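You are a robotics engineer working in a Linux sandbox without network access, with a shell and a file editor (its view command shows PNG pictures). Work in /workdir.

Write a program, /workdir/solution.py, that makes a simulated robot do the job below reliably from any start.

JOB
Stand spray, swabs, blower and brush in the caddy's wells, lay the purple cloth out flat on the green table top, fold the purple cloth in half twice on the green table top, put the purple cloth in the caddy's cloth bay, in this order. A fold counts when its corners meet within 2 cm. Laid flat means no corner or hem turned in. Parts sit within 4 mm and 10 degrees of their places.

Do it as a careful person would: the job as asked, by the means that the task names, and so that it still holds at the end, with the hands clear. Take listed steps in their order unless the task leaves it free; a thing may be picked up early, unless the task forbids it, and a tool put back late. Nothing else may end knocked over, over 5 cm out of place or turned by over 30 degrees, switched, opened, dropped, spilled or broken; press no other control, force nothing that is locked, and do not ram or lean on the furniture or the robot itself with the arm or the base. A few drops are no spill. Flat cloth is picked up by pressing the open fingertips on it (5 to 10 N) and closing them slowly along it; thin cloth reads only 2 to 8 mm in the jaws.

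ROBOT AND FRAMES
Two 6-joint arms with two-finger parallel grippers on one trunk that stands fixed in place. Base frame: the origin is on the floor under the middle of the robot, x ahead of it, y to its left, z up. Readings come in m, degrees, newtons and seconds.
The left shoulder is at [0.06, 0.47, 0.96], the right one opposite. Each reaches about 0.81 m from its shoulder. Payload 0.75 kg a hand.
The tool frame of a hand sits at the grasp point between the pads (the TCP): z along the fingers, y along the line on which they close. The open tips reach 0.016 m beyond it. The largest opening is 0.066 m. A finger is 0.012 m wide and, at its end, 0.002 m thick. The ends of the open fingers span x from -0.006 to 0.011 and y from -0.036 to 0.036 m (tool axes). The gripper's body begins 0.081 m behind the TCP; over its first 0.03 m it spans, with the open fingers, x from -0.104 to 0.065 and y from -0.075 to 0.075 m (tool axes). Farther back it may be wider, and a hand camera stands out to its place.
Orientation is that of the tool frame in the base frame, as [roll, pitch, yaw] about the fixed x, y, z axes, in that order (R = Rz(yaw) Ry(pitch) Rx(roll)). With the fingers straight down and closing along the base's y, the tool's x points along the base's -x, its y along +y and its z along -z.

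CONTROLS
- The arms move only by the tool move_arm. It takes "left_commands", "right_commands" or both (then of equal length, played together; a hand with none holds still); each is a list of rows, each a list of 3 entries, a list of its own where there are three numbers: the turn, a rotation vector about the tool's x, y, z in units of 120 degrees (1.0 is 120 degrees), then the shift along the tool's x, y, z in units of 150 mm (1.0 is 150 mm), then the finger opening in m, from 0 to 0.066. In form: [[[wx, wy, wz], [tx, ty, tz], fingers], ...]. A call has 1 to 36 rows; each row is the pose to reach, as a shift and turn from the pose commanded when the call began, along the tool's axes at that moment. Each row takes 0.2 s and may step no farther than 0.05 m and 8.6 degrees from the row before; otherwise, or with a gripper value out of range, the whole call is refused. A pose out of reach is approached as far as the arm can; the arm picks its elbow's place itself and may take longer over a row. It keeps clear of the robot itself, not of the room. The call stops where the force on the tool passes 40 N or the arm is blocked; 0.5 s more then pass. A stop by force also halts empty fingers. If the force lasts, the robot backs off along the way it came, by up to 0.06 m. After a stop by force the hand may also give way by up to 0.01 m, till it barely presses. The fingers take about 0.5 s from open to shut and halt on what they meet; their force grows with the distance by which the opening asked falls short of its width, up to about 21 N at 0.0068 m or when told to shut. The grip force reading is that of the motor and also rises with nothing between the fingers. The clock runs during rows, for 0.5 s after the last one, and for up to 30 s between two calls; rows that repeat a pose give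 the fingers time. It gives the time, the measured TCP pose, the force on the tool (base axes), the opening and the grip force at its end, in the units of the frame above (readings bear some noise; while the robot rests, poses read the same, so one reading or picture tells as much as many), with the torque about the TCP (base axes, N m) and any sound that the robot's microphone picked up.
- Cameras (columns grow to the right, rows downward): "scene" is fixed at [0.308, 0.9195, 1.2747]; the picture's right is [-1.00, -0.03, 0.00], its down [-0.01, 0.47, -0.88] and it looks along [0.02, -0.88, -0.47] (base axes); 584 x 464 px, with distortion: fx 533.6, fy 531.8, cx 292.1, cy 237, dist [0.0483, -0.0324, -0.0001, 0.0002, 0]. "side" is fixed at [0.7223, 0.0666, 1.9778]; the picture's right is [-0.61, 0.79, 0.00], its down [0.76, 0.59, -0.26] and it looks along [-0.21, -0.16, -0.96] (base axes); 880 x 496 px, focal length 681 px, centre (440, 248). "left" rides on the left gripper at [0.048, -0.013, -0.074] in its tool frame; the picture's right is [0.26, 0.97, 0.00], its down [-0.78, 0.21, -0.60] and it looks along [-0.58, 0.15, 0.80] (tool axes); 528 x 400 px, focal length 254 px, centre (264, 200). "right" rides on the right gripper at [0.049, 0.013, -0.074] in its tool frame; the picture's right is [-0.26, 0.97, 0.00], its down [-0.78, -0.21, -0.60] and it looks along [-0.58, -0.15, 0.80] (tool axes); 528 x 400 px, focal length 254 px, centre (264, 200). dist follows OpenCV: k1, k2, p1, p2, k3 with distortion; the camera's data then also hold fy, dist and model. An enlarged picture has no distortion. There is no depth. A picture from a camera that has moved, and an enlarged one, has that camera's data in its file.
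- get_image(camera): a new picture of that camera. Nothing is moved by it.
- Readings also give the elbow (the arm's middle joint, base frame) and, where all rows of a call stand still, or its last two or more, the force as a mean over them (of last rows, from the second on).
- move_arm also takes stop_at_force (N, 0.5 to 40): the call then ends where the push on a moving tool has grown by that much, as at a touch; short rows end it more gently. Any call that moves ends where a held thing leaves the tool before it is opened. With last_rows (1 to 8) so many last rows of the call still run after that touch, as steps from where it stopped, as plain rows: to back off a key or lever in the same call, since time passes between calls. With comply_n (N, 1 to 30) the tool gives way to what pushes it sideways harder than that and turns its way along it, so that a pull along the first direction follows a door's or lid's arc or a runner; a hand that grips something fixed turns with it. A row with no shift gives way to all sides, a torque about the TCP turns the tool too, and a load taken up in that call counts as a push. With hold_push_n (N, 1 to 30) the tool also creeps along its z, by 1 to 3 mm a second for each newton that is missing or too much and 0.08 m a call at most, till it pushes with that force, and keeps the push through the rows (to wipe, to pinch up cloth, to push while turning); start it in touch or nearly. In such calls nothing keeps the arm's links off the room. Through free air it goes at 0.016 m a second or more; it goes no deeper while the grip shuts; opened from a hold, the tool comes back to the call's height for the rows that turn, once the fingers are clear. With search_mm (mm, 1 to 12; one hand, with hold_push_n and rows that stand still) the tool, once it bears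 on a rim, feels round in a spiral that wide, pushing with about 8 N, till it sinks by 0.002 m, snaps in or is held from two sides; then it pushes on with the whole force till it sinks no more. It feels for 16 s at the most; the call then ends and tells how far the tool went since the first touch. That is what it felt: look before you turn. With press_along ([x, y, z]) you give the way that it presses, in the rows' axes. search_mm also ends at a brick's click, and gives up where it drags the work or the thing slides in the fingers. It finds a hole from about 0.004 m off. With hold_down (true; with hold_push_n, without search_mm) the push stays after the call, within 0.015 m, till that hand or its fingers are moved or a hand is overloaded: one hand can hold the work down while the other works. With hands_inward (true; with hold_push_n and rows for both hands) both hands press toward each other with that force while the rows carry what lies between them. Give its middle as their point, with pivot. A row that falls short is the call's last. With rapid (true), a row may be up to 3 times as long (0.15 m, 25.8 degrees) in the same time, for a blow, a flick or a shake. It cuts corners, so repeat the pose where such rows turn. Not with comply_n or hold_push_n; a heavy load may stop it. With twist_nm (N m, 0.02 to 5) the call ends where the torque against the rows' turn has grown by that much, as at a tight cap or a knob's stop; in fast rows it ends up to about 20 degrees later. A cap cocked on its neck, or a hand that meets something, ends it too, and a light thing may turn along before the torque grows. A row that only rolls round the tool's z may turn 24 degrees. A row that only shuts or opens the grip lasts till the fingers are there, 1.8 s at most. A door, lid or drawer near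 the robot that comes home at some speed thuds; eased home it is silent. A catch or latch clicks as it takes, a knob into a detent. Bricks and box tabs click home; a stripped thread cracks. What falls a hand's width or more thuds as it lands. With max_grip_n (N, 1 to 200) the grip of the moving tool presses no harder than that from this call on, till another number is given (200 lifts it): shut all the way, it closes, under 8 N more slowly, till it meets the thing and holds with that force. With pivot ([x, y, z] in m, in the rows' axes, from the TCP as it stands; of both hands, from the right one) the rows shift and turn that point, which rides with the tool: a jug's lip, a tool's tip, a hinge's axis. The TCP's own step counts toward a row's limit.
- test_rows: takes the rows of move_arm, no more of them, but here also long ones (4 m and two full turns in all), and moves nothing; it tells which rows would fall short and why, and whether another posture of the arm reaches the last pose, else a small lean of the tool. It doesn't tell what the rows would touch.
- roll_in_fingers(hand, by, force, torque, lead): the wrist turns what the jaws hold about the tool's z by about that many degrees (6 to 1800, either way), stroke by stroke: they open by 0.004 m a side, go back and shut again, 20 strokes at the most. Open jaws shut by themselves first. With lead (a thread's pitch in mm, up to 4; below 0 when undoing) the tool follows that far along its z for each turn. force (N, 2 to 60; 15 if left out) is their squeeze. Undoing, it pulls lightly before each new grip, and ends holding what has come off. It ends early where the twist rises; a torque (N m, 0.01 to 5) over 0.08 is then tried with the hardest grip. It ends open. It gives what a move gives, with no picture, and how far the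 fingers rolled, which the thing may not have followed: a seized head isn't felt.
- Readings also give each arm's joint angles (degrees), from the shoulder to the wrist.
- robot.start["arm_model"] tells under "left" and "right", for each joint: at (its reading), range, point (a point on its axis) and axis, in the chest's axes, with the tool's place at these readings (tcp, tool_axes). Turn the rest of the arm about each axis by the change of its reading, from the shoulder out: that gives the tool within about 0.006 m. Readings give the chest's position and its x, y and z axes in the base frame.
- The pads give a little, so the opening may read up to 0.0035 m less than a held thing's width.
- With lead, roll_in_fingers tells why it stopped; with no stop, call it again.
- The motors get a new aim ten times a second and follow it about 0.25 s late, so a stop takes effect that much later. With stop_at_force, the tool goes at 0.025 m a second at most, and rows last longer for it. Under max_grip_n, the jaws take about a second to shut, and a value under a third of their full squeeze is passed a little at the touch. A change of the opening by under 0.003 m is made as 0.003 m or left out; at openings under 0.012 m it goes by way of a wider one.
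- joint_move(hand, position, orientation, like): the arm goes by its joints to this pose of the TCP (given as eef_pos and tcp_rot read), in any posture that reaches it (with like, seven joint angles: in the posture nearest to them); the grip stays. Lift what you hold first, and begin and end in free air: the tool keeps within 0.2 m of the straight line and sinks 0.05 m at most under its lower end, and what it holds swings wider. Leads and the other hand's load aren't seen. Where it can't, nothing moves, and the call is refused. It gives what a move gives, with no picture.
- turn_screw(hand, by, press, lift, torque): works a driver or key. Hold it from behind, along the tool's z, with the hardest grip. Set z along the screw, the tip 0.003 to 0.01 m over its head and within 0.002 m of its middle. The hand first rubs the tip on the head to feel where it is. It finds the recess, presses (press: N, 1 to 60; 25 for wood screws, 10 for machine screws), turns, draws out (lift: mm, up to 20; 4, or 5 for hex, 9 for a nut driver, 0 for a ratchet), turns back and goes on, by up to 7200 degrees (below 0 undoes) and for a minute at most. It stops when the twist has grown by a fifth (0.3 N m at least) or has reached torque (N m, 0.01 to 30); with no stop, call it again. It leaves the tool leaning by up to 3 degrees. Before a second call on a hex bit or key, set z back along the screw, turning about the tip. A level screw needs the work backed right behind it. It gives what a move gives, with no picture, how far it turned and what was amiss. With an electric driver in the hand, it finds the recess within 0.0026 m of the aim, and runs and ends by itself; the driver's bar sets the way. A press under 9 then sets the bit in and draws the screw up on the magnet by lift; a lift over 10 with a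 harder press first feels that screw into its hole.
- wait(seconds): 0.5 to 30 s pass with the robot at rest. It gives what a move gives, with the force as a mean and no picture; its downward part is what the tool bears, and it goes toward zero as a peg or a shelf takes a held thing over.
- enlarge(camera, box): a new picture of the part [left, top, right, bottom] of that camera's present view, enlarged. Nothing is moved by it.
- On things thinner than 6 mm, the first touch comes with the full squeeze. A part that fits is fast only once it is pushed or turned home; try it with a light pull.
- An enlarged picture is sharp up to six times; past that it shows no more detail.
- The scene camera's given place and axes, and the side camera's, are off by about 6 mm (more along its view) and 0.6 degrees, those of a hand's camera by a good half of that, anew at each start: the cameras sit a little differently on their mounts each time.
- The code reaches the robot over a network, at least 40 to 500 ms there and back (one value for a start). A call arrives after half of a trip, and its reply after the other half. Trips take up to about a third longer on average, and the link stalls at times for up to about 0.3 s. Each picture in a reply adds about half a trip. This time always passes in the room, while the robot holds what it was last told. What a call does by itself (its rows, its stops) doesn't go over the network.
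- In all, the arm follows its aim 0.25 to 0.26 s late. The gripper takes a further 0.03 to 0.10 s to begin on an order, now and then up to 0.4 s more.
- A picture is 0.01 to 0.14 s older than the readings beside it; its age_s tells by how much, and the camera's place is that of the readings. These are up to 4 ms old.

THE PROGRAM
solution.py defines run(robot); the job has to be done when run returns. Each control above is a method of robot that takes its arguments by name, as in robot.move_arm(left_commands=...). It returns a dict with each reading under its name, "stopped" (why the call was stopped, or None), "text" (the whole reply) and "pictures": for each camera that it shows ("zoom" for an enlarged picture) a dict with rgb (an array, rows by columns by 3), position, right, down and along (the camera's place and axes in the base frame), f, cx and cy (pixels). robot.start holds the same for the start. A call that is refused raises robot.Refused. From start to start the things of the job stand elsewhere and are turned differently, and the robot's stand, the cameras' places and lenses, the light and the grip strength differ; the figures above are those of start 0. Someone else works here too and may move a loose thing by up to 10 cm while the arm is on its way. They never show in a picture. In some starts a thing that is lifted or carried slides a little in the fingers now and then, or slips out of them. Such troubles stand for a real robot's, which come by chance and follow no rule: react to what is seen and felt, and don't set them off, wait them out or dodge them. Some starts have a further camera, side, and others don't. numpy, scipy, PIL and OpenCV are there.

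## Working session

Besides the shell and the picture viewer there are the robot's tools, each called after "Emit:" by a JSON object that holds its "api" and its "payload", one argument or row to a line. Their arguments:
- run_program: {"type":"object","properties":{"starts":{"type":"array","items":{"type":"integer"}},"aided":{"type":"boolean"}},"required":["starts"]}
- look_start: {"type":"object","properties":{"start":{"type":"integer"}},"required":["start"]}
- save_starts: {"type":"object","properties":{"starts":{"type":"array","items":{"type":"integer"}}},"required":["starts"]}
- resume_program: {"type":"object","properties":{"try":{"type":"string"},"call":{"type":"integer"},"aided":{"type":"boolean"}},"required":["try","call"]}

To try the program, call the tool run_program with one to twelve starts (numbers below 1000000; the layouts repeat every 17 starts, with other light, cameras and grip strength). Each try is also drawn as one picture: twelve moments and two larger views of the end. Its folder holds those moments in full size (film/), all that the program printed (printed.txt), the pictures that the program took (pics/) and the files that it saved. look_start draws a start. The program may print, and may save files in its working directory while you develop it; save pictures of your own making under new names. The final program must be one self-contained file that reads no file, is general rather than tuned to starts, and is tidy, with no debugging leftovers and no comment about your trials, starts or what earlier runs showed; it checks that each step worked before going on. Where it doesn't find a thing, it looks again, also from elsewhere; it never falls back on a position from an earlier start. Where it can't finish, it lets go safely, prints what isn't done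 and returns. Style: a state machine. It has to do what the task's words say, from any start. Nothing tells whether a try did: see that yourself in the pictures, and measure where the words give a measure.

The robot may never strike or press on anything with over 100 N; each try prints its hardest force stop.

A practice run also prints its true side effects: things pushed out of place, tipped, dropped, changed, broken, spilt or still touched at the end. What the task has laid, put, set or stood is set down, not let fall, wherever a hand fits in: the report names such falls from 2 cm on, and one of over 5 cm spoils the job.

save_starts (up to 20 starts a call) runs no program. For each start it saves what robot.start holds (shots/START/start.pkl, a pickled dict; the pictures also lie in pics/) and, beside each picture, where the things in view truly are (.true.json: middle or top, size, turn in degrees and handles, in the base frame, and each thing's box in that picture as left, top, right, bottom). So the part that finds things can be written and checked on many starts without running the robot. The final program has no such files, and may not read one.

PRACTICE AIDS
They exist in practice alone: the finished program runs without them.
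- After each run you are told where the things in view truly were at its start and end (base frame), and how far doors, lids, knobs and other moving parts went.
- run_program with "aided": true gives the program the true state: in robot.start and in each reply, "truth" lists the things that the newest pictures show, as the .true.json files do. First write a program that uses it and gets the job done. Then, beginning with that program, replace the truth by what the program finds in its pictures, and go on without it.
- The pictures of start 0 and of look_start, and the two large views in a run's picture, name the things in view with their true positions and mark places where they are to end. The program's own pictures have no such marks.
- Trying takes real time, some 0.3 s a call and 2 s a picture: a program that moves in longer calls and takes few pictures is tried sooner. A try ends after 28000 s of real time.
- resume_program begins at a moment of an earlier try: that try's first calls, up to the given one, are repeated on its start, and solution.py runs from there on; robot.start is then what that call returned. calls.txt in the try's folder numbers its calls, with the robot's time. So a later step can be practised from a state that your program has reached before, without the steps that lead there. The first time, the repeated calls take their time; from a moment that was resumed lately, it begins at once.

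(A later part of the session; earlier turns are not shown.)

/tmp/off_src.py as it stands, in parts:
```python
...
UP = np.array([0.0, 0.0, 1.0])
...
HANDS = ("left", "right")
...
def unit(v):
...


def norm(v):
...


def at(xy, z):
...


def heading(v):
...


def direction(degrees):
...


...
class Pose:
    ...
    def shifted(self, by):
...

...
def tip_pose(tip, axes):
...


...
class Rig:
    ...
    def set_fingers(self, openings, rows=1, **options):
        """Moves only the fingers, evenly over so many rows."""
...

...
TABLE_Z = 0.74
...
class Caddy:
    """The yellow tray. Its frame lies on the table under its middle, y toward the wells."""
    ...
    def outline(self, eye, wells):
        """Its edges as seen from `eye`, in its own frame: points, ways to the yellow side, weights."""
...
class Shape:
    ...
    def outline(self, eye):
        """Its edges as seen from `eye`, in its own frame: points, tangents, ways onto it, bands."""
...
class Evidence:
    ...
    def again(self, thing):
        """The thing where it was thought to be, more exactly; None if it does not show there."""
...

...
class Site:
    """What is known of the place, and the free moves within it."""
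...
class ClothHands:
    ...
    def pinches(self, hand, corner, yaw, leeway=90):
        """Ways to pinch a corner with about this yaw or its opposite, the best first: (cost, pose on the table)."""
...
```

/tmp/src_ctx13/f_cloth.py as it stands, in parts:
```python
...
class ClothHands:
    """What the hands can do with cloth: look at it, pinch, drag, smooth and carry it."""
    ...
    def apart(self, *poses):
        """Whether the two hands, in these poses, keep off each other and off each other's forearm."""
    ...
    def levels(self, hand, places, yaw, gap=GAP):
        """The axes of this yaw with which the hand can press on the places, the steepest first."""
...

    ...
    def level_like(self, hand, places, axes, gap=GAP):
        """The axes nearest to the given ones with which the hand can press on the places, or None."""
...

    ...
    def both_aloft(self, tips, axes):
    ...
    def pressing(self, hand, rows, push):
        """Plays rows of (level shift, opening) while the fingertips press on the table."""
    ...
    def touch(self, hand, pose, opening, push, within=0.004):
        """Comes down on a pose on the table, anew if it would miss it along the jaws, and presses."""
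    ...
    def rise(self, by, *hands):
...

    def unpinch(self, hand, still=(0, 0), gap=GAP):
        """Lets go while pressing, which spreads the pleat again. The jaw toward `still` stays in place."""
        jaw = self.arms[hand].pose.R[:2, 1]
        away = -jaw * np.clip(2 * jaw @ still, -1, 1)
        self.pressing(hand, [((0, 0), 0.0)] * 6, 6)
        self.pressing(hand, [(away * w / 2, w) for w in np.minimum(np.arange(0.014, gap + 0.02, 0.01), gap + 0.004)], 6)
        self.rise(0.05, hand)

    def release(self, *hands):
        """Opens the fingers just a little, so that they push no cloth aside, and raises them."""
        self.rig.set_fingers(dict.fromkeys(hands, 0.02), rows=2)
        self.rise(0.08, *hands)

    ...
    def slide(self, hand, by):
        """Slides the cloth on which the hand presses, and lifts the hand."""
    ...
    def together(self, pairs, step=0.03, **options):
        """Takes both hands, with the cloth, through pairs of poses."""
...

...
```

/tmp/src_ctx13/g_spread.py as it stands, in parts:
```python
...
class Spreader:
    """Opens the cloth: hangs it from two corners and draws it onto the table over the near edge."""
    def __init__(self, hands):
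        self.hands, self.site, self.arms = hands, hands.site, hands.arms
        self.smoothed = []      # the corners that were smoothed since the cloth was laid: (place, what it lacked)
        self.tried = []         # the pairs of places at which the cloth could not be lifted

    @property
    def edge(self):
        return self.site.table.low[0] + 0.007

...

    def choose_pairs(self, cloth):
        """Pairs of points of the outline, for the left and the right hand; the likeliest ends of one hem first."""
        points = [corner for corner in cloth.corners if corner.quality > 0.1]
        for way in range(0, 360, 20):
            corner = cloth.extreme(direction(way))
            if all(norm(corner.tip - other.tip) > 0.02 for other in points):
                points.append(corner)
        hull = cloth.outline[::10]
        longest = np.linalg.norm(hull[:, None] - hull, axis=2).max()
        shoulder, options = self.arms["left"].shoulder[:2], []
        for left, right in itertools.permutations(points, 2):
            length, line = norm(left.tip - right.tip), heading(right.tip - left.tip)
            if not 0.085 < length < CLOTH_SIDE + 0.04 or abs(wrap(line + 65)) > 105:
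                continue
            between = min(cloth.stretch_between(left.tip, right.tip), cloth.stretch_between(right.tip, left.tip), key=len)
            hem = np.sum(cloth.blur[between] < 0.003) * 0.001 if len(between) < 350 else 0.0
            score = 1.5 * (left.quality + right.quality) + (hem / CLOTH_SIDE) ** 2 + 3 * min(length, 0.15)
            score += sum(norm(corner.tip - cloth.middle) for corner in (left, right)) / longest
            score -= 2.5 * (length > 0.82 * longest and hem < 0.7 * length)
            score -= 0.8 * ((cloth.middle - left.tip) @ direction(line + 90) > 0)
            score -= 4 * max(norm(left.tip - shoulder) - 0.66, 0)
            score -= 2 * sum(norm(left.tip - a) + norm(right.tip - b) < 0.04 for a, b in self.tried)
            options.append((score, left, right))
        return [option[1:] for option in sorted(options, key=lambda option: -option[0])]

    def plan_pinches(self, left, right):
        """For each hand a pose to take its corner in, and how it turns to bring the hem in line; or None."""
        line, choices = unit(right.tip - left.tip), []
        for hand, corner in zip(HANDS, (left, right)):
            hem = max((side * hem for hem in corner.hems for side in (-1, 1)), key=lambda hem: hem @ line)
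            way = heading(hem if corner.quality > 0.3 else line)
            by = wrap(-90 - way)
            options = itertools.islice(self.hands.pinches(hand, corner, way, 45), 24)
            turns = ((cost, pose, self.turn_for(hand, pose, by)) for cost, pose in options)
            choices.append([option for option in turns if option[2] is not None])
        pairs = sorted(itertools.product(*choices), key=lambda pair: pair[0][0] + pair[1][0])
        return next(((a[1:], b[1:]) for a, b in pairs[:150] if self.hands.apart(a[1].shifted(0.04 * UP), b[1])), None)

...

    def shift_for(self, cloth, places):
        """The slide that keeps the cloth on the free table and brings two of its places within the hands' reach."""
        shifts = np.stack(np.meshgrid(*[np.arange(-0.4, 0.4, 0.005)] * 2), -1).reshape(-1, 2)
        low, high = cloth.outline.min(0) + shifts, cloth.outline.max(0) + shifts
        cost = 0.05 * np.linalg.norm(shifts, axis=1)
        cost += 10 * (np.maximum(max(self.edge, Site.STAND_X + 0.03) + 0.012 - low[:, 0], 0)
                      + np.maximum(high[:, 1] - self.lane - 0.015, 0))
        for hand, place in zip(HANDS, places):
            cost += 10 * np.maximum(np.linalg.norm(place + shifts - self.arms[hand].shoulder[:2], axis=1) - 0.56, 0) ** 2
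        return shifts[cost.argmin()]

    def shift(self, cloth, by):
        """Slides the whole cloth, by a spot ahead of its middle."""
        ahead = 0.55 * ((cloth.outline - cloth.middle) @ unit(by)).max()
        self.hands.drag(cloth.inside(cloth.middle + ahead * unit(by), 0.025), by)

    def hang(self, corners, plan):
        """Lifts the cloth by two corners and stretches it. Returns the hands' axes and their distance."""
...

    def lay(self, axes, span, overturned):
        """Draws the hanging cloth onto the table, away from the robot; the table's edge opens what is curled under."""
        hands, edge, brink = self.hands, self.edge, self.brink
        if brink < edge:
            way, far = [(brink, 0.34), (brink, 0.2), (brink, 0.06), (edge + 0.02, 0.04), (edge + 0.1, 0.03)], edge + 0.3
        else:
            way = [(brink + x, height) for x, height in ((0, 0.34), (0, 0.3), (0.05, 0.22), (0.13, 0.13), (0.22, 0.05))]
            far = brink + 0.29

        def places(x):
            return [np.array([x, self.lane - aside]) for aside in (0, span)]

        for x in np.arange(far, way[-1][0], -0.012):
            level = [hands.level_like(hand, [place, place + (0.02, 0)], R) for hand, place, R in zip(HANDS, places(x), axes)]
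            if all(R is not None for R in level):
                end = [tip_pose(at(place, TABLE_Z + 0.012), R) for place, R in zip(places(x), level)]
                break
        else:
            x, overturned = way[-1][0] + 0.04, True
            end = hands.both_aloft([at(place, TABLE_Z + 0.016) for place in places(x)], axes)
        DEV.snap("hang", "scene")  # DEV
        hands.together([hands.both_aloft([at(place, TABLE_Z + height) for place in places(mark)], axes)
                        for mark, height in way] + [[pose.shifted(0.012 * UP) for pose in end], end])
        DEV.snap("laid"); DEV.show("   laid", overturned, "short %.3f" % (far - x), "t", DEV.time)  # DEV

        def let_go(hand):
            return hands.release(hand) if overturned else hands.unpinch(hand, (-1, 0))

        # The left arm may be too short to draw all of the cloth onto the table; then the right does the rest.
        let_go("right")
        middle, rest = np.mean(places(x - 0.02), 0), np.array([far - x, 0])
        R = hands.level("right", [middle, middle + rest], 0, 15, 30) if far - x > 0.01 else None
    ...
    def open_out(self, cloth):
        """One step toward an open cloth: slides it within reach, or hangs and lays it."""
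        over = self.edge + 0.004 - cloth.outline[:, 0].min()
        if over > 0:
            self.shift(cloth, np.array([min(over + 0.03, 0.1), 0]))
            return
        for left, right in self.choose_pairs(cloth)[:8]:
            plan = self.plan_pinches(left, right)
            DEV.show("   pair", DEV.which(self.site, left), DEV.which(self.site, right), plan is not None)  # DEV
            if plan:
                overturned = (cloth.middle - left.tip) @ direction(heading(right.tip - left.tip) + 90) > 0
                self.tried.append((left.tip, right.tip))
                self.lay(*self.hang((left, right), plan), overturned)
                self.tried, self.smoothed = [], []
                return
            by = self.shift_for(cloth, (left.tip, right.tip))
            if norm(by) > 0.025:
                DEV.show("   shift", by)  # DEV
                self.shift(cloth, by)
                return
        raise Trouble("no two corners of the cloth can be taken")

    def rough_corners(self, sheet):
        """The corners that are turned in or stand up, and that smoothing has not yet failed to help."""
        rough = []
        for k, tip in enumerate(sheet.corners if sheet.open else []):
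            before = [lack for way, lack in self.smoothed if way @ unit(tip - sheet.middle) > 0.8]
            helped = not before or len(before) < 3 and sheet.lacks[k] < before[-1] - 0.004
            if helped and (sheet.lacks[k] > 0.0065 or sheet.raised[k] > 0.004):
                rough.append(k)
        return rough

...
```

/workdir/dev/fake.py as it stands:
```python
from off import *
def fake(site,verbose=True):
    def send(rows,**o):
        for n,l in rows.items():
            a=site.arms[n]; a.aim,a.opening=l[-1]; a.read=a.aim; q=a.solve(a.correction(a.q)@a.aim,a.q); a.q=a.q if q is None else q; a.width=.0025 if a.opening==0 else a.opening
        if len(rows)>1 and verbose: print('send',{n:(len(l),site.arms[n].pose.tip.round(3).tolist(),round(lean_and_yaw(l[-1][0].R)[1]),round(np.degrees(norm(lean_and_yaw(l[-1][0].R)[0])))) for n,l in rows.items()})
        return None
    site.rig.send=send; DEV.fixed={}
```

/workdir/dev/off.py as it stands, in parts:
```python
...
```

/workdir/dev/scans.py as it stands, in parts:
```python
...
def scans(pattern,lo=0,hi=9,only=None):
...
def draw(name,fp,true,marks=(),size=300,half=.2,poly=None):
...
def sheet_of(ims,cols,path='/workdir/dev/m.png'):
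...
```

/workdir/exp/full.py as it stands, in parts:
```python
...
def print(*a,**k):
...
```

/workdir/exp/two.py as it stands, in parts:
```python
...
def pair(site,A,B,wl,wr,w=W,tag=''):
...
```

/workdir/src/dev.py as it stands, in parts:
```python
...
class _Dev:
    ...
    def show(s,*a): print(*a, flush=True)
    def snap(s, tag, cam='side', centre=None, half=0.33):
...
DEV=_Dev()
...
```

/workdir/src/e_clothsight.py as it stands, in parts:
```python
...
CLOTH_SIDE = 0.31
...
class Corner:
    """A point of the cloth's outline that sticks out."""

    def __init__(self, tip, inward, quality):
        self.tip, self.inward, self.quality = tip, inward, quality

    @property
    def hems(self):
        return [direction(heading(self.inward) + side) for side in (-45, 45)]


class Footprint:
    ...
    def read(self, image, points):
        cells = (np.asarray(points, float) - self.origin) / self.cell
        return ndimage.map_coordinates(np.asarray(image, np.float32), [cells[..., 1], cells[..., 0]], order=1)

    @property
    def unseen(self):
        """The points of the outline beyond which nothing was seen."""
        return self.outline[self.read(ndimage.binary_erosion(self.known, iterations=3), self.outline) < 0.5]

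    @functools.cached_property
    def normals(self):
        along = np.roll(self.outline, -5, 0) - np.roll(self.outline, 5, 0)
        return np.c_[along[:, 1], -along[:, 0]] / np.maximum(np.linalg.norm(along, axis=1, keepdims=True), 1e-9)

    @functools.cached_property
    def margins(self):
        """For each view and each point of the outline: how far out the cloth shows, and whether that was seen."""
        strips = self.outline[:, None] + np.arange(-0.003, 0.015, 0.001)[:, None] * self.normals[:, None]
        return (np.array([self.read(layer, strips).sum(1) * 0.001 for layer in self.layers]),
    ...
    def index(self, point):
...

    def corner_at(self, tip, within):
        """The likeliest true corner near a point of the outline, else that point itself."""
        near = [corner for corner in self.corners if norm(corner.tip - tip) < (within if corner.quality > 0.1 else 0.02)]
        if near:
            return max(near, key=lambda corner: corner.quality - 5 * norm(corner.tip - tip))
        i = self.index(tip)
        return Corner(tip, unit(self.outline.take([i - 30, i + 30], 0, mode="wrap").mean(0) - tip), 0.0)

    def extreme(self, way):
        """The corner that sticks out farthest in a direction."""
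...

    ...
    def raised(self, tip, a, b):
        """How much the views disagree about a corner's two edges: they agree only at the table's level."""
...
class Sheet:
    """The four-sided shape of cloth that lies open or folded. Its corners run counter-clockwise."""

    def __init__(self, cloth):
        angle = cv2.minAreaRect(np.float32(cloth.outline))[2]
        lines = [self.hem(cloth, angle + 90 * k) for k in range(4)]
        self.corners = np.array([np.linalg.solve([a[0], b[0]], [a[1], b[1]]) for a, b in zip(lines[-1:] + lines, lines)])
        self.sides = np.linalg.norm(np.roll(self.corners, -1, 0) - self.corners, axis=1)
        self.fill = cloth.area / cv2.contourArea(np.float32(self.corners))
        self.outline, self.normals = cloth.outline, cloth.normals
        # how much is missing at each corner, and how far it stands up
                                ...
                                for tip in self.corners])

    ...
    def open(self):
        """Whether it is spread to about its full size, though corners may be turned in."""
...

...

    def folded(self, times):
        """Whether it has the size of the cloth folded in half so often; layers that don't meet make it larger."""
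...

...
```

View /workdir/dev/m.png

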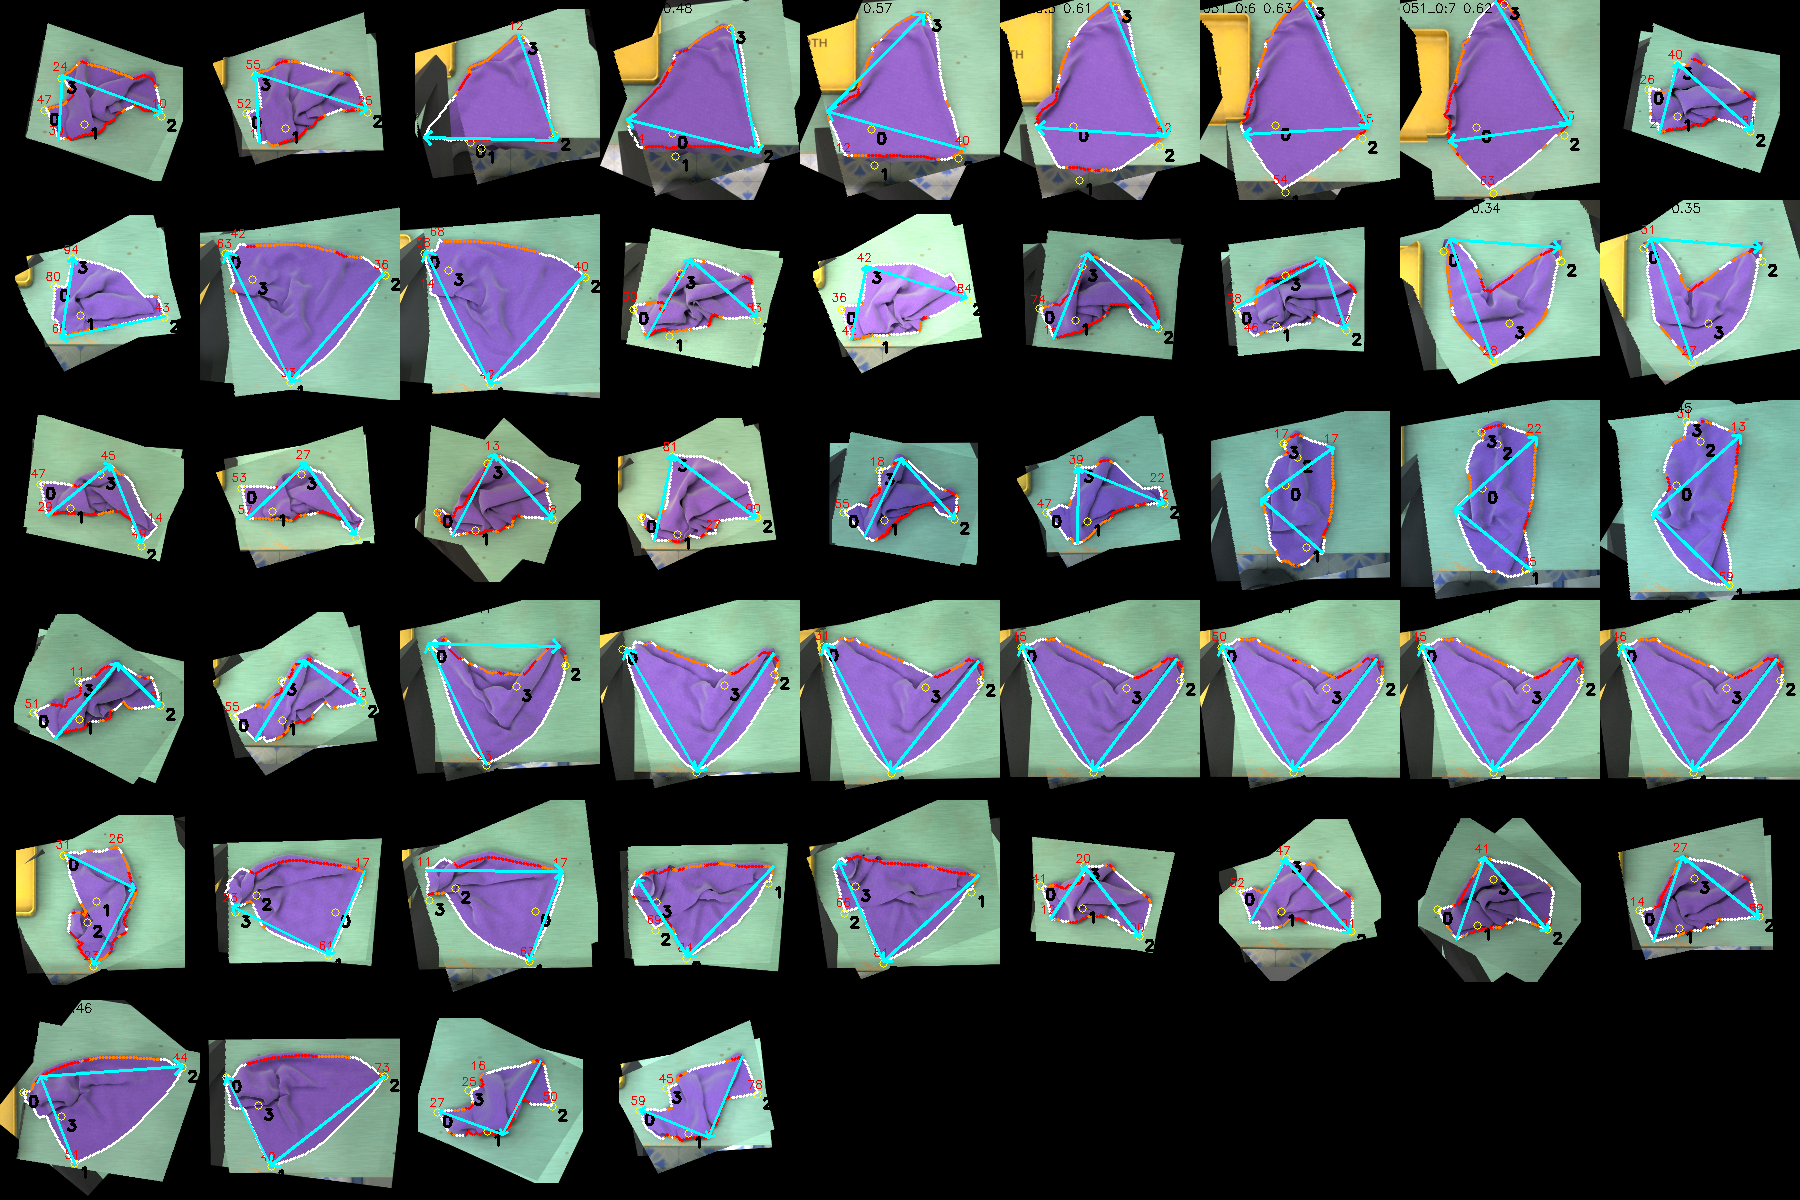

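```bash
cd /workdir && python3 - <<'E'
p='src/e_clothsight.py'; s=open(p).read()
old=s[s.index('    def corner_at('):s.index('    @functools.cached_property\n    def corners')]
new='''    def extreme(self, facing, within=0.02):
        """The point that sticks out farthest toward a heading, or a likely true corner near it."""
        i = int((self.outline @ direction(facing)).argmax())
        tip = self.outline[i]
        near = [corner for corner in self.corners if norm(corner.tip - tip) < (within if corner.quality > 0.1 else 0.02)]
        blunt = Corner(tip, unit(self.outline.take([i - 30, i + 30], 0, mode="wrap").mean(0) - tip), 0.0)
        return max(near, key=lambda corner: corner.quality - 5 * norm(corner.tip - tip), default=blunt)

    def between(self, a, b):
        """The likeliest true corner to the left of the way from one corner to another."""
        aside = heading(b.tip - a.tip) + 90
        likely = (corner for corner in self.corners
                  if corner.quality > 0.1 and (corner.tip - a.tip) @ direction(aside) > 0.03 and norm(corner.tip - b.tip) > 0.1)
        return next(likely, None) or self.extreme(aside)

'''
s=s.replace(old,new)
old=s[s.index('    @property\n    def flat(self):'):s.index('    def folded(')]
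new='''    @property
    def flat(self):
        return self.sides.min() > 0.95 * CLOTH_SIDE and self.area > 0.965 * CLOTH_SIDE ** 2 and self.lacks.max() < self.ROUND

'''
s=s.replace(old,new)
s=s.replace('''Its corners run counter-clockwise."""

    def __init__(self, cloth):
''','''Its corners run counter-clockwise."""

    ROUND = 0.0105      # how much a corner may lack without being turned in

    def __init__(self, cloth):
''')
s=s.replace('''        self.fill = cloth.area / cv2.contourArea(np.float32(self.corners))
''','''        self.area, self.fill = cloth.area, cloth.area / cv2.contourArea(np.float32(self.corners))
''')
open(p,'w').write(s)

p='src/g_spread.py'; s=open(p).read()
s=s.replace('''        self.tried = []         # the pairs of places at which the cloth could not be lifted
''','''        self.tried = []         # the pairs of places at which the cloth could not be lifted
        self.shifts = 0         # how often it was slid since it was lifted
''')
s=s.replace("        return self.site.table.low[0] + 0.007","        return max(self.site.table.low[0], Site.STAND_X) + 0.007")
old=s[s.index('    def choose_pairs('):s.index('    def plan_pinches(')]
new='''    def choose_pairs(self, cloth):
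        """Pairs of corners for the left and the right hand, the likeliest ends of one hem first.

        The cloth lies to the right of the way from one to the other, so that it is laid with the same face up.
        Of a cloth that was laid before, the left hem is taken: what the hands spoilt then comes to hang free.
        """
        pairs = [(cloth.extreme(a, 0.03), cloth.extreme(b, 0.03)) for a, b in ((160, 55), (55, -55), (90, -90), (125, -55))]
        if cloth.area < 0.3 * CLOTH_SIDE ** 2:
            left, right = cloth.extreme(80, 0.06), cloth.extreme(-110, 0.075)
            far = cloth.between(left, right)
            pairs = [(far, right), (left, far)][::1 if far.quality > 0.1 else -1] + [(left, right)] + pairs
        pairs = [(left, right) for left, right in pairs if norm(left.tip - right.tip) > 0.1]
        return sorted(pairs, key=lambda pair: sum(norm(pair[0].tip - a) + norm(pair[1].tip - b) < 0.04 for a, b in self.tried))

'''
s=s.replace(old,new)
old=s[s.index('    def shift_for('):s.index('    def shift(')]
new='''    def shift_for(self, cloth, corners):
        """A slide that keeps the cloth on the free table and lets the hands take two of its corners, or None."""
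        shifts = np.stack(np.meshgrid(*[np.arange(-0.4, 0.4, 0.01)] * 2), -1).reshape(-1, 2)
        points = cloth.outline[::10] + shifts[:, None]
        front = self.site.caddy.pose.p[0] - Caddy.HALF[0]
        cost = 0.05 * np.linalg.norm(shifts, axis=1)
        cost += 10 * np.maximum(max(self.edge, Site.STAND_X + 0.03) + 0.012 - points[..., 0].min(1), 0)
        cost += 10 * np.maximum((points - (front - 0.02, self.lane + 0.015)).min(2).max(1), 0)
        for hand, corner in zip(HANDS, corners):
            beyond = np.linalg.norm(corner.tip + shifts - self.arms[hand].shoulder[:2], axis=1) - 0.58
            cost += 10 * np.maximum(beyond, 0) ** 2
        for aside in (0, 0.025, 0.05, 0.08):
            by = shifts[cost.argmin()] - (0, aside)
            if norm(by) > 0.015 and self.plan_pinches(*[Corner(c.tip + by, c.inward, c.quality) for c in corners]):
                return by
        return None

'''
s=s.replace(old,new)
old=s[s.index('    def lay(self'):s.index('    def rough_corners(')]
new='''    def lay(self, axes, span):
        """Draws the hanging cloth onto the table, away from the robot; the table's edge opens what is curled under."""
        hands, edge, brink = self.hands, self.edge, self.brink
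        if brink < edge:
            way, far = [(brink, 0.34), (brink, 0.2), (brink, 0.06), (edge + 0.02, 0.04), (edge + 0.1, 0.03)], edge + 0.3
        else:
            way = [(brink + x, height) for x, height in ((0, 0.34), (0, 0.3), (0.05, 0.22), (0.13, 0.13), (0.22, 0.05))]
            far = brink + 0.29

        def places(x):
            return [np.array([x, self.lane - aside]) for aside in (0, span)]

        for x in np.arange(far, way[-1][0], -0.012):
            level = [hands.level_like(hand, [place, place + (0.02, 0)], R) for hand, place, R in zip(HANDS, places(x), axes)]
            if all(R is not None for R in level):
                end = [tip_pose(at(place, TABLE_Z + 0.012), R) for place, R in zip(places(x), level)]
                if hands.apart(*end):
                    break
        else:
            x, level = way[-1][0] + 0.04, None
            end = hands.both_aloft([at(place, TABLE_Z + 0.016) for place in places(x)], axes)
        DEV.snap("hang", "scene")  # DEV
        hands.together([hands.both_aloft([at(place, TABLE_Z + height) for place in places(mark)], axes)
                        for mark, height in way] + [[pose.shifted(0.012 * UP) for pose in end], end])
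        DEV.snap("laid"); DEV.show("   laid", level is not None, "short %.3f" % (far - x), "t", DEV.time)  # DEV
        hands.middle = np.mean(places(x - 0.1), 0)
        if level:
            for hand in HANDS[::-1]:
                hands.unpinch(hand)
            hands.rise(0.05, "right")
        else:
            hands.release("right")
        self.draw_on(places(x - 0.02), np.array([far - x, 0]))

    def draw_on(self, places, rest):
        """Takes the left hand off the hem between two places; if it was too short, the right draws the cloth on."""
        hands, pose = self.hands, None
        for share in (0.5, 0.65, 0.8, 1) if norm(rest) > 0.01 else ():
            place = places[0] + share * (places[1] - places[0])
            poses = (tip_pose(at(place, TABLE_Z), R) for yaw in (0, 15, 30, 50)
                     for R in hands.levels("right", [place, place + rest], yaw))
            pose = next((pose for pose in poses if all(hands.apart(self.arms["left"].pose.shifted(a * UP), pose.shifted(b * UP))
                                                       for a, b in ((0, 0), (0, 0.1), (0.06, 0)))), None)
            if pose:
                hands.touch("right", pose, hands.GAP, 3)
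                break
        hands.release("left")
        if pose:
            hands.slide("right", rest)
            hands.middle = hands.middle + rest

    def open_out(self, cloth):
        """One step toward an open cloth: slides it within reach, or hangs and lays it."""
        over = self.edge + 0.004 - cloth.outline[:, 0].min()
        if over > 0 and self.shifts < 5:
            hangs = np.ptp(cloth.outline[cloth.outline[:, 0] < self.edge + 0.004, 1])
            self.shift(cloth, np.array([min(over + 0.03 + 0.3 * hangs, 0.12), 0]))
            return
        pairs = self.choose_pairs(cloth)
        for may_shift in self.shifts < 3, self.shifts < 6:
            for left, right in pairs:
                plan = self.plan_pinches(left, right)
                DEV.show("   pair", DEV.which(self.site, left), DEV.which(self.site, right), plan is not None)  # DEV
                if plan:
                    self.tried.append((left.tip, right.tip))
                    self.shifts = 0
                    self.lay(*self.hang((left, right), plan))
                    self.tried, self.smoothed = [], []
                    return
                by = self.shift_for(cloth, (left, right)) if may_shift else None
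                if by is not None:
                    self.shift(cloth, by)
                    return
        self.shifts = 0
        self.shift(cloth, np.array([self.edge + 0.15, self.lane - 0.13]) - cloth.middle)

'''
s=s.replace(old,new)
s=s.replace('''        ahead = 0.55 * ((cloth.outline - cloth.middle) @ unit(by)).max()
''','''        DEV.show("   shift", by)  # DEV
        self.shifts += 1
        ahead = 0.55 * ((cloth.outline - cloth.middle) @ unit(by)).max()
''')
s=s.replace("(sheet.lacks[k] > 0.0065 or sheet.raised[k] > 0.004)","(sheet.lacks[k] > Sheet.ROUND or sheet.raised[k] > 0.005)")
open(p,'w').write(s)

p='src/f_cloth.py'; s=open(p).read()
old=s[s.index('    def unpinch('):s.index('    def release(')]
new='''    def unpinch(self, hand):
        """Lets go while pressing, which spreads the pleat again. A jaw on the robot's side stays in place."""
        jaw = self.arms[hand].pose.R[:2, 1]
        away = jaw * np.clip(2 * jaw[0], -1, 1)
        self.pressing(hand, [((0, 0), 0.0)] * 6, 6)
        self.pressing(hand, [(away * w / 2, w) for w in (0.014, 0.024, 0.034, 0.044, 0.044)], 6)

'''
s=s.replace(old,new)
s=s.replace('''        """Opens the fingers just a little, so that they push no cloth aside, and raises them."""
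        self.rig.set_fingers(dict.fromkeys(hands, 0.02), rows=2)
''','''        """Opens shut fingers just a little, so that they push no cloth aside, and raises them."""
        shut = [hand for hand in hands if self.arms[hand].opening < 0.02]
        if shut:
            self.rig.set_fingers(dict.fromkeys(shut, 0.02), rows=2)
''')
open(p,'w').write(s)
E
cat > dev/t_pairs.py <<'E'
import sys,time; sys.path.insert(0,'/workdir/dev')
from scans import *
from fake import fake
ims=[]
for pat in sys.argv[3:]:
  for n,s,fp,t in scans(pat,lo=float(sys.argv[1]),hi=float(sys.argv[2])):
    sh=Sheet(fp)
    if .9<sh.fill<1.05 and fp.area<.53*.0961 and min(sh.sides)<.18: continue
    fake(s,False); H=ClothHands(s); S=Spreader(H); t0=time.time(); out=[]
    w=lambda c:'#%d+%d'%(np.linalg.norm(t[:,:2]-c.tip,axis=1).argmin(),1e3*np.linalg.norm(t[:,:2]-c.tip,axis=1).min())
    pick=None
    for a,b in S.choose_pairs(fp):
        ok=S.plan_pinches(a,b) is not None; by=None if ok else S.shift_for(fp,(a,b))
        out.append('%s,%s %s'%(w(a),w(b),'OK' if ok else by))
        if ok or by is not None: pick=(a.tip,b.tip); break
    print(n,'edge %.2f'%S.edge,' | '.join(out),'cpu %.1f'%(time.time()-t0),flush=True)
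    ims.append(draw(n,fp,t,marks=[pick] if pick else [],size=180,half=.21))
sheet_of(ims[:70],10)
E
python3 dev/t_pairs.py 0 .3 'runs/051_*'
```

```text
051_0:0 edge 0.34 #3+5,#2+7 [-0.16  0.21] cpu 0.3
051_0:1 edge 0.34 #3+3,#2+5 OK cpu 0.2
051_1:0 edge 0.28 #3+2,#2+2 [-0.23  0.13] cpu 0.3
051_1:1 edge 0.28 #3+2,#2+2 None | #0+1,#2+2 OK cpu 0.7
051_11:0 edge 0.28 #0+6,#3+36 [-0.17  0.07] cpu 0.4
051_11:1 edge 0.28 #3+5,#2+6 OK cpu 0.2
051_12:0 edge 0.24 #0+2,#3+29 OK cpu 0.2
051_14:0 edge 0.19 #0+4,#3+84 OK cpu 0.2
051_2:0 edge 0.34 #3+29,#2+6 None | #0+5,#3+29 [-0.08  0.12] cpu 1.2
051_2:1 edge 0.34 #3+23,#2+42 None | #0+5,#3+23 OK cpu 1.0
051_3:0 edge 0.28 #3+23,#2+3 [-0.23  0.15] cpu 0.3
051_3:1 edge 0.28 #3+2,#2+3 OK cpu 0.2
051_4:0 edge 0.29 #3+0,#2+2 [-0.13  0.11] cpu 0.3
051_4:1 edge 0.29 #3+0,#2+1 OK cpu 0.2
051_6:0 edge 0.24 #3+2,#2+1 [-0.13  0.27] cpu 0.4
051_6:1 edge 0.24 #0+2,#3+74 OK cpu 0.2
051_6:10 edge 0.24 #0+117,#2+84 None | #0+5,#0+117 [0.   0.03] cpu 1.0
051_7:0 edge 0.24 #3+4,#2+1 [-0.1   0.17] cpu 0.4
051_7:1 edge 0.24 #3+3,#2+3 OK cpu 0.2
051_8:0 edge 0.33 #3+50,#2+2 None | #0+2,#3+50 [-0.23  0.16] cpu 1.2
051_8:1 edge 0.33 #3+51,#2+2 None | #0+0,#3+51 OK cpu 0.8
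051_9:0 edge 0.28 #3+4,#2+2 [-0.17  0.25] cpu 0.4
051_9:1 edge 0.28 #3+3,#2+2 OK cpu 0.2
```

```bash
cd /workdir && python3 dev/t_pairs.py .3 .965 'runs/051_*' | awk '{$2="";print}' | cut -c1-150
```

```text
051_0:2  0.34 #0+97,#3+123 OK cpu 0.2
051_0:3  0.34 #0+98,#3+4 OK cpu 0.2
051_0:4  0.34 #1+64,#3+130 OK cpu 0.2
051_0:5  0.34 #1+52,#3+122 OK cpu 0.2
051_0:6  0.34 #1+11,#3+73 None | #0+72,#2+27 [ 0.03 -0.07] cpu 1.3
051_0:7  0.34 #1+12,#3+73 None | #0+71,#2+24 [ 0. -0.06] cpu 1.3
051_0:8  0.34 #0+11,#1+34 [-0.02 -0.08] cpu 0.5
051_0:9  0.34 #1+10,#0+33 OK cpu 0.2
051_0:10  0.34 #1+11,#0+33 OK cpu 0.2
051_0:11  0.34 #2+12,#1+12 None | #1+12,#0+17 None | #1+12,#3+3 None | #2+12,#0+17 OK cpu 3.1
051_0:12  0.34 #2+13,#1+13 OK cpu 0.2
051_0:13  0.34 #2+11,#1+12 OK cpu 0.2
051_0:14  0.34 #3+17,#2+11 [-0.02 -0.11] cpu 0.4
051_0:15  0.34 #3+12,#2+11 [-0.02 -0.11] cpu 0.4
051_0:16  0.34 #3+12,#2+9 OK cpu 0.2
051_1:2  0.28 #1+3,#0+3 None | #0+3,#2+7 None | #0+3,#2+7 None | #1+92,#2+7 OK cpu 2.6
051_1:3  0.28 #1+3,#0+4 None | #0+4,#2+5 None | #0+4,#2+5 None | #1+62,#2+5 OK cpu 2.1
051_1:4  0.28 #0+4,#1+27 OK cpu 0.3
051_1:5  0.28 #1+3,#0+29 OK cpu 0.3
051_1:6  0.28 #0+4,#1+27 OK cpu 0.2
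051_1:7  0.28 #1+4,#0+32 OK cpu 0.3
051_1:8  0.28 #2+3,#1+28 OK cpu 0.3
051_12:1  0.24 #1+3,#0+7 OK cpu 0.3
051_12:2  0.24 #0+4,#1+22 OK cpu 0.3
051_12:3  0.24 #3+4,#0+1 OK cpu 0.4
051_12:4  0.24 #3+3,#0+0 OK cpu 0.4
051_12:5  0.24 #3+4,#0+2 OK cpu 0.3
051_12:6  0.24 #3+3,#0+3 OK cpu 0.4
051_12:7  0.24 #3+5,#0+3 OK cpu 0.3
051_14:1  0.19 #1+5,#0+27 [-0.05 0.01] cpu 0.4
051_14:2  0.19 #1+5,#0+25 None | #0+25,#2+29 OK cpu 1.0
051_14:3  0.19 #2+6,#1+30 OK cpu 0.3
051_14:4  0.19 #2+6,#1+31 OK cpu 0.3
051_14:5  0.19 #1+7,#2+35 OK cpu 0.3
051_14:6  0.19 #2+18,#1+57 [-0.05 -0.06] cpu 0.4
051_14:7  0.19 #2+18,#1+56 OK cpu 0.2
051_14:8  0.19 #3+12,#2+28 OK cpu 0.3
051_14:9  0.19 #0+7,#3+22 OK cpu 0.3
051_14:10  0.19 #0+7,#3+23 OK cpu 0.3
051_14:11  0.19 #1+11,#0+3 OK cpu 0.3
051_14:12  0.19 #1+14,#0+5 OK cpu 0.3
051_2:2  0.34 #1+5,#0+49 None | #0+49,#3+38 None | #0+49,#2+6 None | #1+5,#3+38 OK cpu 2.8
051_2:3  0.34 #0+6,#1+32 [-0.03 -0.11] cpu 0.5
051_2:4  0.34 #0+6,#1+45 OK cpu 0.3
051_2:5  0.34 #1+7,#0+51 OK cpu 0.2
051_2:6  0.34 #1+8,#0+51 OK cpu 0.2
051_2:7  0.34 #0+7,#1+43 [-0.03 -0.1 ] cpu 0.5
051_2:8  0.34 #0+6,#1+62 OK cpu 0.3
051_2:9  0.34 #1+6,#0+45 OK cpu 0.2
051_2:10  0.34 #0+4,#1+43 [-0.03 -0.1 ] cpu 0.5
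051_2:11  0.34 #0+5,#1+41 OK cpu 0.2
051_4:2  0.29 #1+63,#3+1 [0.05 0.04] cpu 0.4
051_4:3  0.29 #1+79,#3+4 [0.03 0.04] cpu 0.5
051_4:4  0.29 #1+50,#3+2 None | #3+2,#2+85 None | #0+78,#2+85 OK cpu 1.9
051_4:5  0.29 #1+9,#0+146 [-0.06 -0.08] cpu 0.4
051_4:6  0.29 #1+2,#0+104 OK cpu 0.2
051_4:7  0.29 #0+3,#1+23 OK cpu 0.2
051_4:8  0.29 #1+2,#0+25 OK cpu 0.2
051_4:9  0.29 #2+2,#1+9 OK cpu 0.2
051_4:10  0.29 #1+3,#2+26 OK cpu 0.2
051_4:11  0.29 #0+2,#1+6 OK cpu 0.2
051_6:2  0.24 #1+2,#0+9 None | #0+9,#2+41 OK cpu 1.1
051_6:3  0.24 #1+3,#0+8 None | #0+8,#2+45 [ 0.01 -0.03] cpu 1.2
051_6:4  0.24 #1+4,#0+4 None | #0+4,#2+42 [-0.01 -0.03] cpu 1.2
051_6:5  0.24 #1+3,#0+4 None | #0+4,#2+45 None | #0+4,#2+16 None | #1+87,#2+45 OK cpu 2.2
051_6:6  0.24 #1+3,#0+4 None | #0+4,#2+45 None | #0+4,#2+17 None | #1+65,#2+45 OK cpu 2.2
051_6:7  0.24 #1+3,#0+4 None | #0+4,#2+45 None | #0+4,#2+17 None | #1+97,#2+45 OK cpu 2.3
051_6:8  0.24 #1+3,#0+4 None | #0+4,#2+45 None | #0+4,#2+17 None | #1+64,#2+45 OK cpu 2.2
051_6:9  0.24 #0+3,#1+61 OK cpu 0.3
051_6:11  0.24 #1+60,#2+65 None | #2+65,#0+104 [-0.12 -0.02] cpu 1.3
051_6:12  0.24 #1+2,#3+63 None | #3+63,#0+101 OK cpu 0.9
051_6:13  0.24 #0+3,#3+63 None | #3+63,#1+36 [-0.12 -0.01] cpu 1.3
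051_6:14  0.24 #0+4,#3+62 None | #3+62,#1+37 OK cpu 0.8
051_7:2  0.24 #0+1,#3+0 OK cpu 0.2
051_8:2  0.33 #1+0,#0+2 None | #0+2,#2+1 [-0.1 -0.02] cpu 1.3
051_8:3  0.33 #1+1,#0+1 None | #0+1,#2+0 None | #0+1,#2+0 None | #1+1,#2+0 OK cpu 2.2
051_8:4  0.33 #0+1,#1+40 OK cpu 0.3
051_8:5  0.33 #3+2,#0+2 OK cpu 0.2
051_9:2  0.28 #0+5,#3+2 OK cpu 0.3
051_9:3  0.28 #0+5,#3+2 OK cpu 0.3
051_9:4  0.28 #1+5,#0+16 OK cpu 0.3
051_9:5  0.28 #1+5,#0+17 OK cpu 0.3
051_9:6  0.28 #1+5,#0+29 [-0.01 0.04] cpu 0.5
051_9:7  0.28 #1+6,#0+26 OK cpu 0.2
051_9:8  0.28 #2+6,#1+2 OK cpu 0.3
051_9:9  0.28 #3+5,#2+1 OK cpu 0.3
```

```bash
cd /workdir && cat > dev/t_why.py <<'E'
import sys,time; sys.path.insert(0,'/workdir/dev')
from scans import *
from fake import fake
for pat,k in (('runs/051_start2',2),('runs/051_start0',11),('runs/051_start2',3),('runs/051_start1',1)):
  for n,s,fp,t in scans(pat,only=[k]):
    fake(s,False); H=ClothHands(s); S=Spreader(H); a,b=S.choose_pairs(fp)[0]
    print(n,'edge %.3f wall %.3f'%(S.edge,S.wall),a.tip,b.tip,heading(a.inward),heading(b.inward),a.quality,b.quality,'min x',fp.outline[:,0].min())
    for dx in (-.04,-.02,0,.02):
        row=''
        for dy in np.arange(.06,-.17,-.02):
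            c=[Corner(c.tip+(dx,dy),c.inward,c.quality) for c in (a,b)]
            way=heading(b.tip-a.tip)
            l=next(H.pinches('left',c[0],way,45),None); r=next(H.pinches('right',c[1],way,45),None)
            row+=' OK' if S.plan_pinches(*c) else ' '+('l' if l is None else '.')+('r' if r is None else '.')
        print('  %+.2f'%dx,row)
E
python3 dev/t_why.py
```

```text
051_2:2 edge 0.335 wall 0.024 [ 0.4086 -0.0472] [ 0.681  -0.0099] -37.58631505691302 -149.11554978275277 0.5659226125700036 0.06549241561759585 min x 0.4088415176387079
  -0.04  .r .r OK OK OK OK .. l. l. l. l. l.
  -0.02  .r .r .r .r OK OK .. l. l. l. l. l.
  +0.00  .r .r .r .r .r .. .. l. l. l. l. l.
  +0.02  .r .r .r .r .r .r lr l. l. l. l. l.
051_0:11 edge 0.335 wall 0.016 [ 0.357  -0.0249] [0.656  0.0107] -38.43981842421893 -131.90713652902105 0.7079536168855546 0.11003234194219955 min x 0.3567088728802786
  -0.04  lr lr lr l. l. l. l. l. l. l. l. l.
  -0.02  .r .r .r OK OK OK OK OK .. l. l. l.
  +0.00  .r .r .r .r .r OK OK .. .. l. l. l.
  +0.02  .r .r .r .r .r .r OK .. l. l. l. l.
051_2:3 edge 0.335 wall 0.024 [0.3805 0.0108] [0.6592 0.015 ] -42.80374725285028 -127.3355447388807 0.8705598134575413 0.005784819635031853 min x 0.3790200023799135
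  -0.04  .r .r .r OK OK OK OK OK OK OK .. l.
  -0.02  .r .r .r .r OK OK OK OK OK OK .. l.
  +0.00  .r .r .r .r .r OK OK OK OK .. l. l.
  +0.02  .r .r .r .r .r .r .r OK OK .. l. l.
051_1:1 edge 0.279 wall -0.027 [ 0.455  -0.1124] [ 0.3334 -0.3022] -148.9439538753209 56.970517733778586 0.9461962796568573 0.43033241713698794 min x 0.2910259094840847
  -0.04  OK OK OK OK OK OK l. l. l. l. l. l.
  -0.02  OK OK OK OK OK l. l. l. l. l. l. l.
  +0.00  OK OK OK l. l. l. l. l. l. l. l. l.
  +0.02  OK OK OK l. l. l. l. l. l. l. l. l.
```

```bash
cd /workdir && python3 - <<'E'
p='src/g_spread.py'; s=open(p).read()
old=s[s.index('    def shift_for('):s.index('    def shift(')]
new='''    def shift_for(self, cloth, corners):
        """A slide that keeps the cloth on the free table and lets the hands take two of its corners, or None."""
        shifts = np.stack(np.meshgrid(*[np.arange(-0.4, 0.4, 0.02)] * 2), -1).reshape(-1, 2)
        points = cloth.outline[::10] + shifts[:, None]
        front = self.site.caddy.pose.p[0] - Caddy.HALF[0]
        shifts = shifts[(points[..., 0].min(1) > max(self.edge, Site.STAND_X + 0.03) + 0.006)
                        & ((points - (front, self.wall)).min(2).max(1) < -0.015)]

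        def strain(by):
            reaches = [norm(corner.tip + by - arm.shoulder[:2]) for corner, arm in zip(corners, self.arms.values())]
            return 0.05 * norm(by) + 10 * norm(np.maximum(np.subtract(reaches, (0.58, 0.66)), 0)) ** 2

        def works(by):
            return self.plan_pinches(*[Corner(corner.tip + by, corner.inward, corner.quality) for corner in corners])

        first = next(filter(works, sorted(shifts, key=strain)[:16]), None)
        if first is None:
            return None
        by = np.mean([by for by in shifts if norm(by - first) < 0.045 and works(by)], axis=0)
        return by if norm(by) > 0.012 else None

'''
s=s.replace(old,new)
s=s.replace('''        pairs = [(cloth.extreme(a, 0.03), cloth.extreme(b, 0.03)) for a, b in ((160, 55), (55, -55), (90, -90), (125, -55))]
''','''        pairs = [(cloth.extreme(a, 0.03), cloth.extreme(b, 0.03))
                 for a, b in ((160, 55), (160, -55) if cloth.area < 0.62 * CLOTH_SIDE ** 2 else (55, -55), (90, -90), (125, -125))]
''')
s=s.replace('''    def lay(self, axes, span):
''','''    def lay(self, axes, span, overturned):
''')
s=s.replace('''            x, level = way[-1][0] + 0.04, None
''','''            x, overturned = way[-1][0] + 0.04, True
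''')
s=s.replace('''DEV.show("   laid", level is not None, "short''','''DEV.show("   laid", overturned, "short''')
s=s.replace('''        if level:
            for hand in HANDS[::-1]:
                hands.unpinch(hand)
            hands.rise(0.05, "right")
        else:
            hands.release("right")
''','''        for hand in () if overturned else HANDS[::-1]:
            hands.unpinch(hand)
        hands.release("right")
''')
s=s.replace('''                    self.lay(*self.hang((left, right), plan))
''','''                    overturned = (cloth.middle - left.tip) @ direction(heading(right.tip - left.tip) + 90) > 0
                    self.lay(*self.hang((left, right), plan), overturned)
''')
s=s.replace('''        The cloth lies to the right of the way from one to the other, so that it is laid with the same face up.
        Of a cloth''','''        Best, the cloth lies to the right of the way from one to the other: it is then laid with the same face up.
        Of a cloth''')
open(p,'w').write(s)
E
python3 dev/t_pairs.py 0 .3 'runs/051_*' | awk '{$2="";print}' | cut -c1-150; python3 dev/t_pairs.py .3 .965 'runs/051_*' | awk '{$2="";print}' | cut -c1-150 | grep -v "^[^|]*OK"
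```

```text
051_0:0  0.34 #3+5,#2+7 [-0.152 0.196] cpu 1.2
051_0:1  0.34 #3+3,#2+5 OK cpu 0.2
051_1:0  0.28 #3+2,#2+2 [-0.2333 0.1267] cpu 1.6
051_1:1  0.28 #3+2,#2+2 [0.01 0.02] cpu 1.5
051_11:0  0.28 #0+6,#3+36 [-0.164 0.068] cpu 3.1
051_11:1  0.28 #3+5,#2+6 OK cpu 0.2
051_12:0  0.24 #0+2,#3+29 OK cpu 0.2
051_14:0  0.19 #0+4,#3+84 OK cpu 0.2
051_2:0  0.34 #3+29,#2+6 None | #0+5,#3+29 [-0.0625 0.1225] cpu 4.5
051_2:1  0.34 #3+23,#2+42 None | #0+5,#3+23 OK cpu 2.8
051_3:0  0.28 #3+23,#2+3 [-0.22 0.16] cpu 0.8
051_3:1  0.28 #3+2,#2+3 OK cpu 0.2
051_4:0  0.29 #3+0,#2+2 [-0.14 0.14] cpu 1.0
051_4:1  0.29 #3+0,#2+1 OK cpu 0.2
051_6:0  0.24 #3+2,#2+1 [-0.12 0.24] cpu 0.9
051_6:1  0.24 #0+2,#3+74 OK cpu 0.2
051_6:10  0.24 #0+117,#2+84 None | #0+5,#0+117 [0. 0.03] cpu 4.0
051_7:0  0.24 #3+4,#2+1 [-0.0867 0.1667] cpu 1.7
051_7:1  0.24 #3+3,#2+3 OK cpu 0.2
051_8:0  0.33 #3+50,#2+2 None | #0+2,#3+50 [-0.23 0.16] cpu 4.0
051_8:1  0.33 #3+51,#2+2 None | #0+0,#3+51 OK cpu 2.6
051_9:0  0.28 #3+4,#2+2 [-0.17 0.24] cpu 1.6
051_9:1  0.28 #3+3,#2+2 OK cpu 0.2
051_0:6  0.34 #1+11,#3+73 None | #0+72,#2+27 [ 0.0533 -0.0733] cpu 4.0
051_0:7  0.34 #1+12,#3+73 None | #0+71,#2+24 [ 0.015 -0.045] cpu 4.0
051_0:8  0.34 #0+11,#1+34 [-0.0055 -0.0455] cpu 3.3
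051_0:11  0.34 #2+12,#1+12 [ 0.0067 -0.0533] cpu 2.7
051_0:14  0.34 #3+17,#2+11 [-0.0055 -0.0855] cpu 3.1
051_0:15  0.34 #3+12,#2+11 [-0.0089 -0.0689] cpu 2.9
051_1:2  0.28 #1+3,#0+3 None | #0+3,#2+7 None | #0+3,#2+7 None | #1+92,#2+101 OK cpu 8.2
051_1:3  0.28 #1+3,#0+4 None | #0+4,#2+5 None | #0+4,#2+5 None | #1+62,#1+136 OK cpu 8.3
051_14:1  0.19 #1+5,#0+27 [-0.05 -0.01] cpu 4.4
051_14:2  0.19 #1+5,#0+25 [0.06 0. ] cpu 3.5
051_14:6  0.19 #2+18,#1+57 [ 0. -0.0569] cpu 3.7
051_2:2  0.34 #1+5,#0+49 [-0.0425 -0.0225] cpu 3.0
051_2:3  0.34 #0+6,#1+32 [-0.0055 -0.0782] cpu 3.4
051_2:7  0.34 #0+7,#1+43 [-0.0055 -0.0655] cpu 3.4
051_2:10  0.34 #0+4,#1+43 [-0.005 -0.0617] cpu 3.4
051_4:2  0.29 #1+63,#3+1 [0.0582 0.0727] cpu 3.1
051_4:3  0.29 #1+79,#3+4 [0.0575 0.0625] cpu 2.4
051_4:4  0.29 #1+50,#3+2 [0.016 0.072] cpu 2.0
051_4:5  0.29 #1+9,#0+146 [-0.0327 -0.0582] cpu 3.2
051_6:2  0.24 #1+2,#0+9 None | #1+2,#2+41 [0.0571 0.0057] cpu 5.4
051_6:3  0.24 #1+3,#0+8 None | #1+3,#2+45 [ 0.04 -0.02] cpu 5.1
051_6:4  0.24 #1+4,#0+4 None | #1+4,#2+42 OK cpu 3.3
051_6:5  0.24 #1+3,#0+4 None | #1+3,#2+45 [0.02 0. ] cpu 5.1
051_6:6  0.24 #1+3,#0+4 None | #1+3,#2+45 [0.02 0. ] cpu 4.9
051_6:7  0.24 #1+3,#0+4 None | #1+3,#2+45 [0.02 0. ] cpu 5.0
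051_6:8  0.24 #1+3,#0+4 None | #1+3,#2+45 [0.02 0. ] cpu 5.2
051_6:11  0.24 #1+60,#2+65 None | #1+60,#0+104 None | #3+47,#0+104 [-0.1025 -0.0375] cpu 7.2
051_6:12  0.24 #1+2,#3+63 None | #1+2,#0+101 None | #3+63,#0+101 OK cpu 5.5
051_6:13  0.24 #0+3,#3+63 None | #0+3,#1+36 [-0.1 -0.01] cpu 4.3
051_6:14  0.24 #0+4,#3+62 None | #0+4,#1+37 OK cpu 3.0
051_8:2  0.33 #1+0,#0+2 None | #1+0,#2+1 [-0.084 -0.008] cpu 4.7
051_8:3  0.33 #1+1,#0+1 None | #1+1,#2+0 OK cpu 3.1
051_9:6  0.28 #1+5,#0+29 [0.0175 0.0625] cpu 2.4
```

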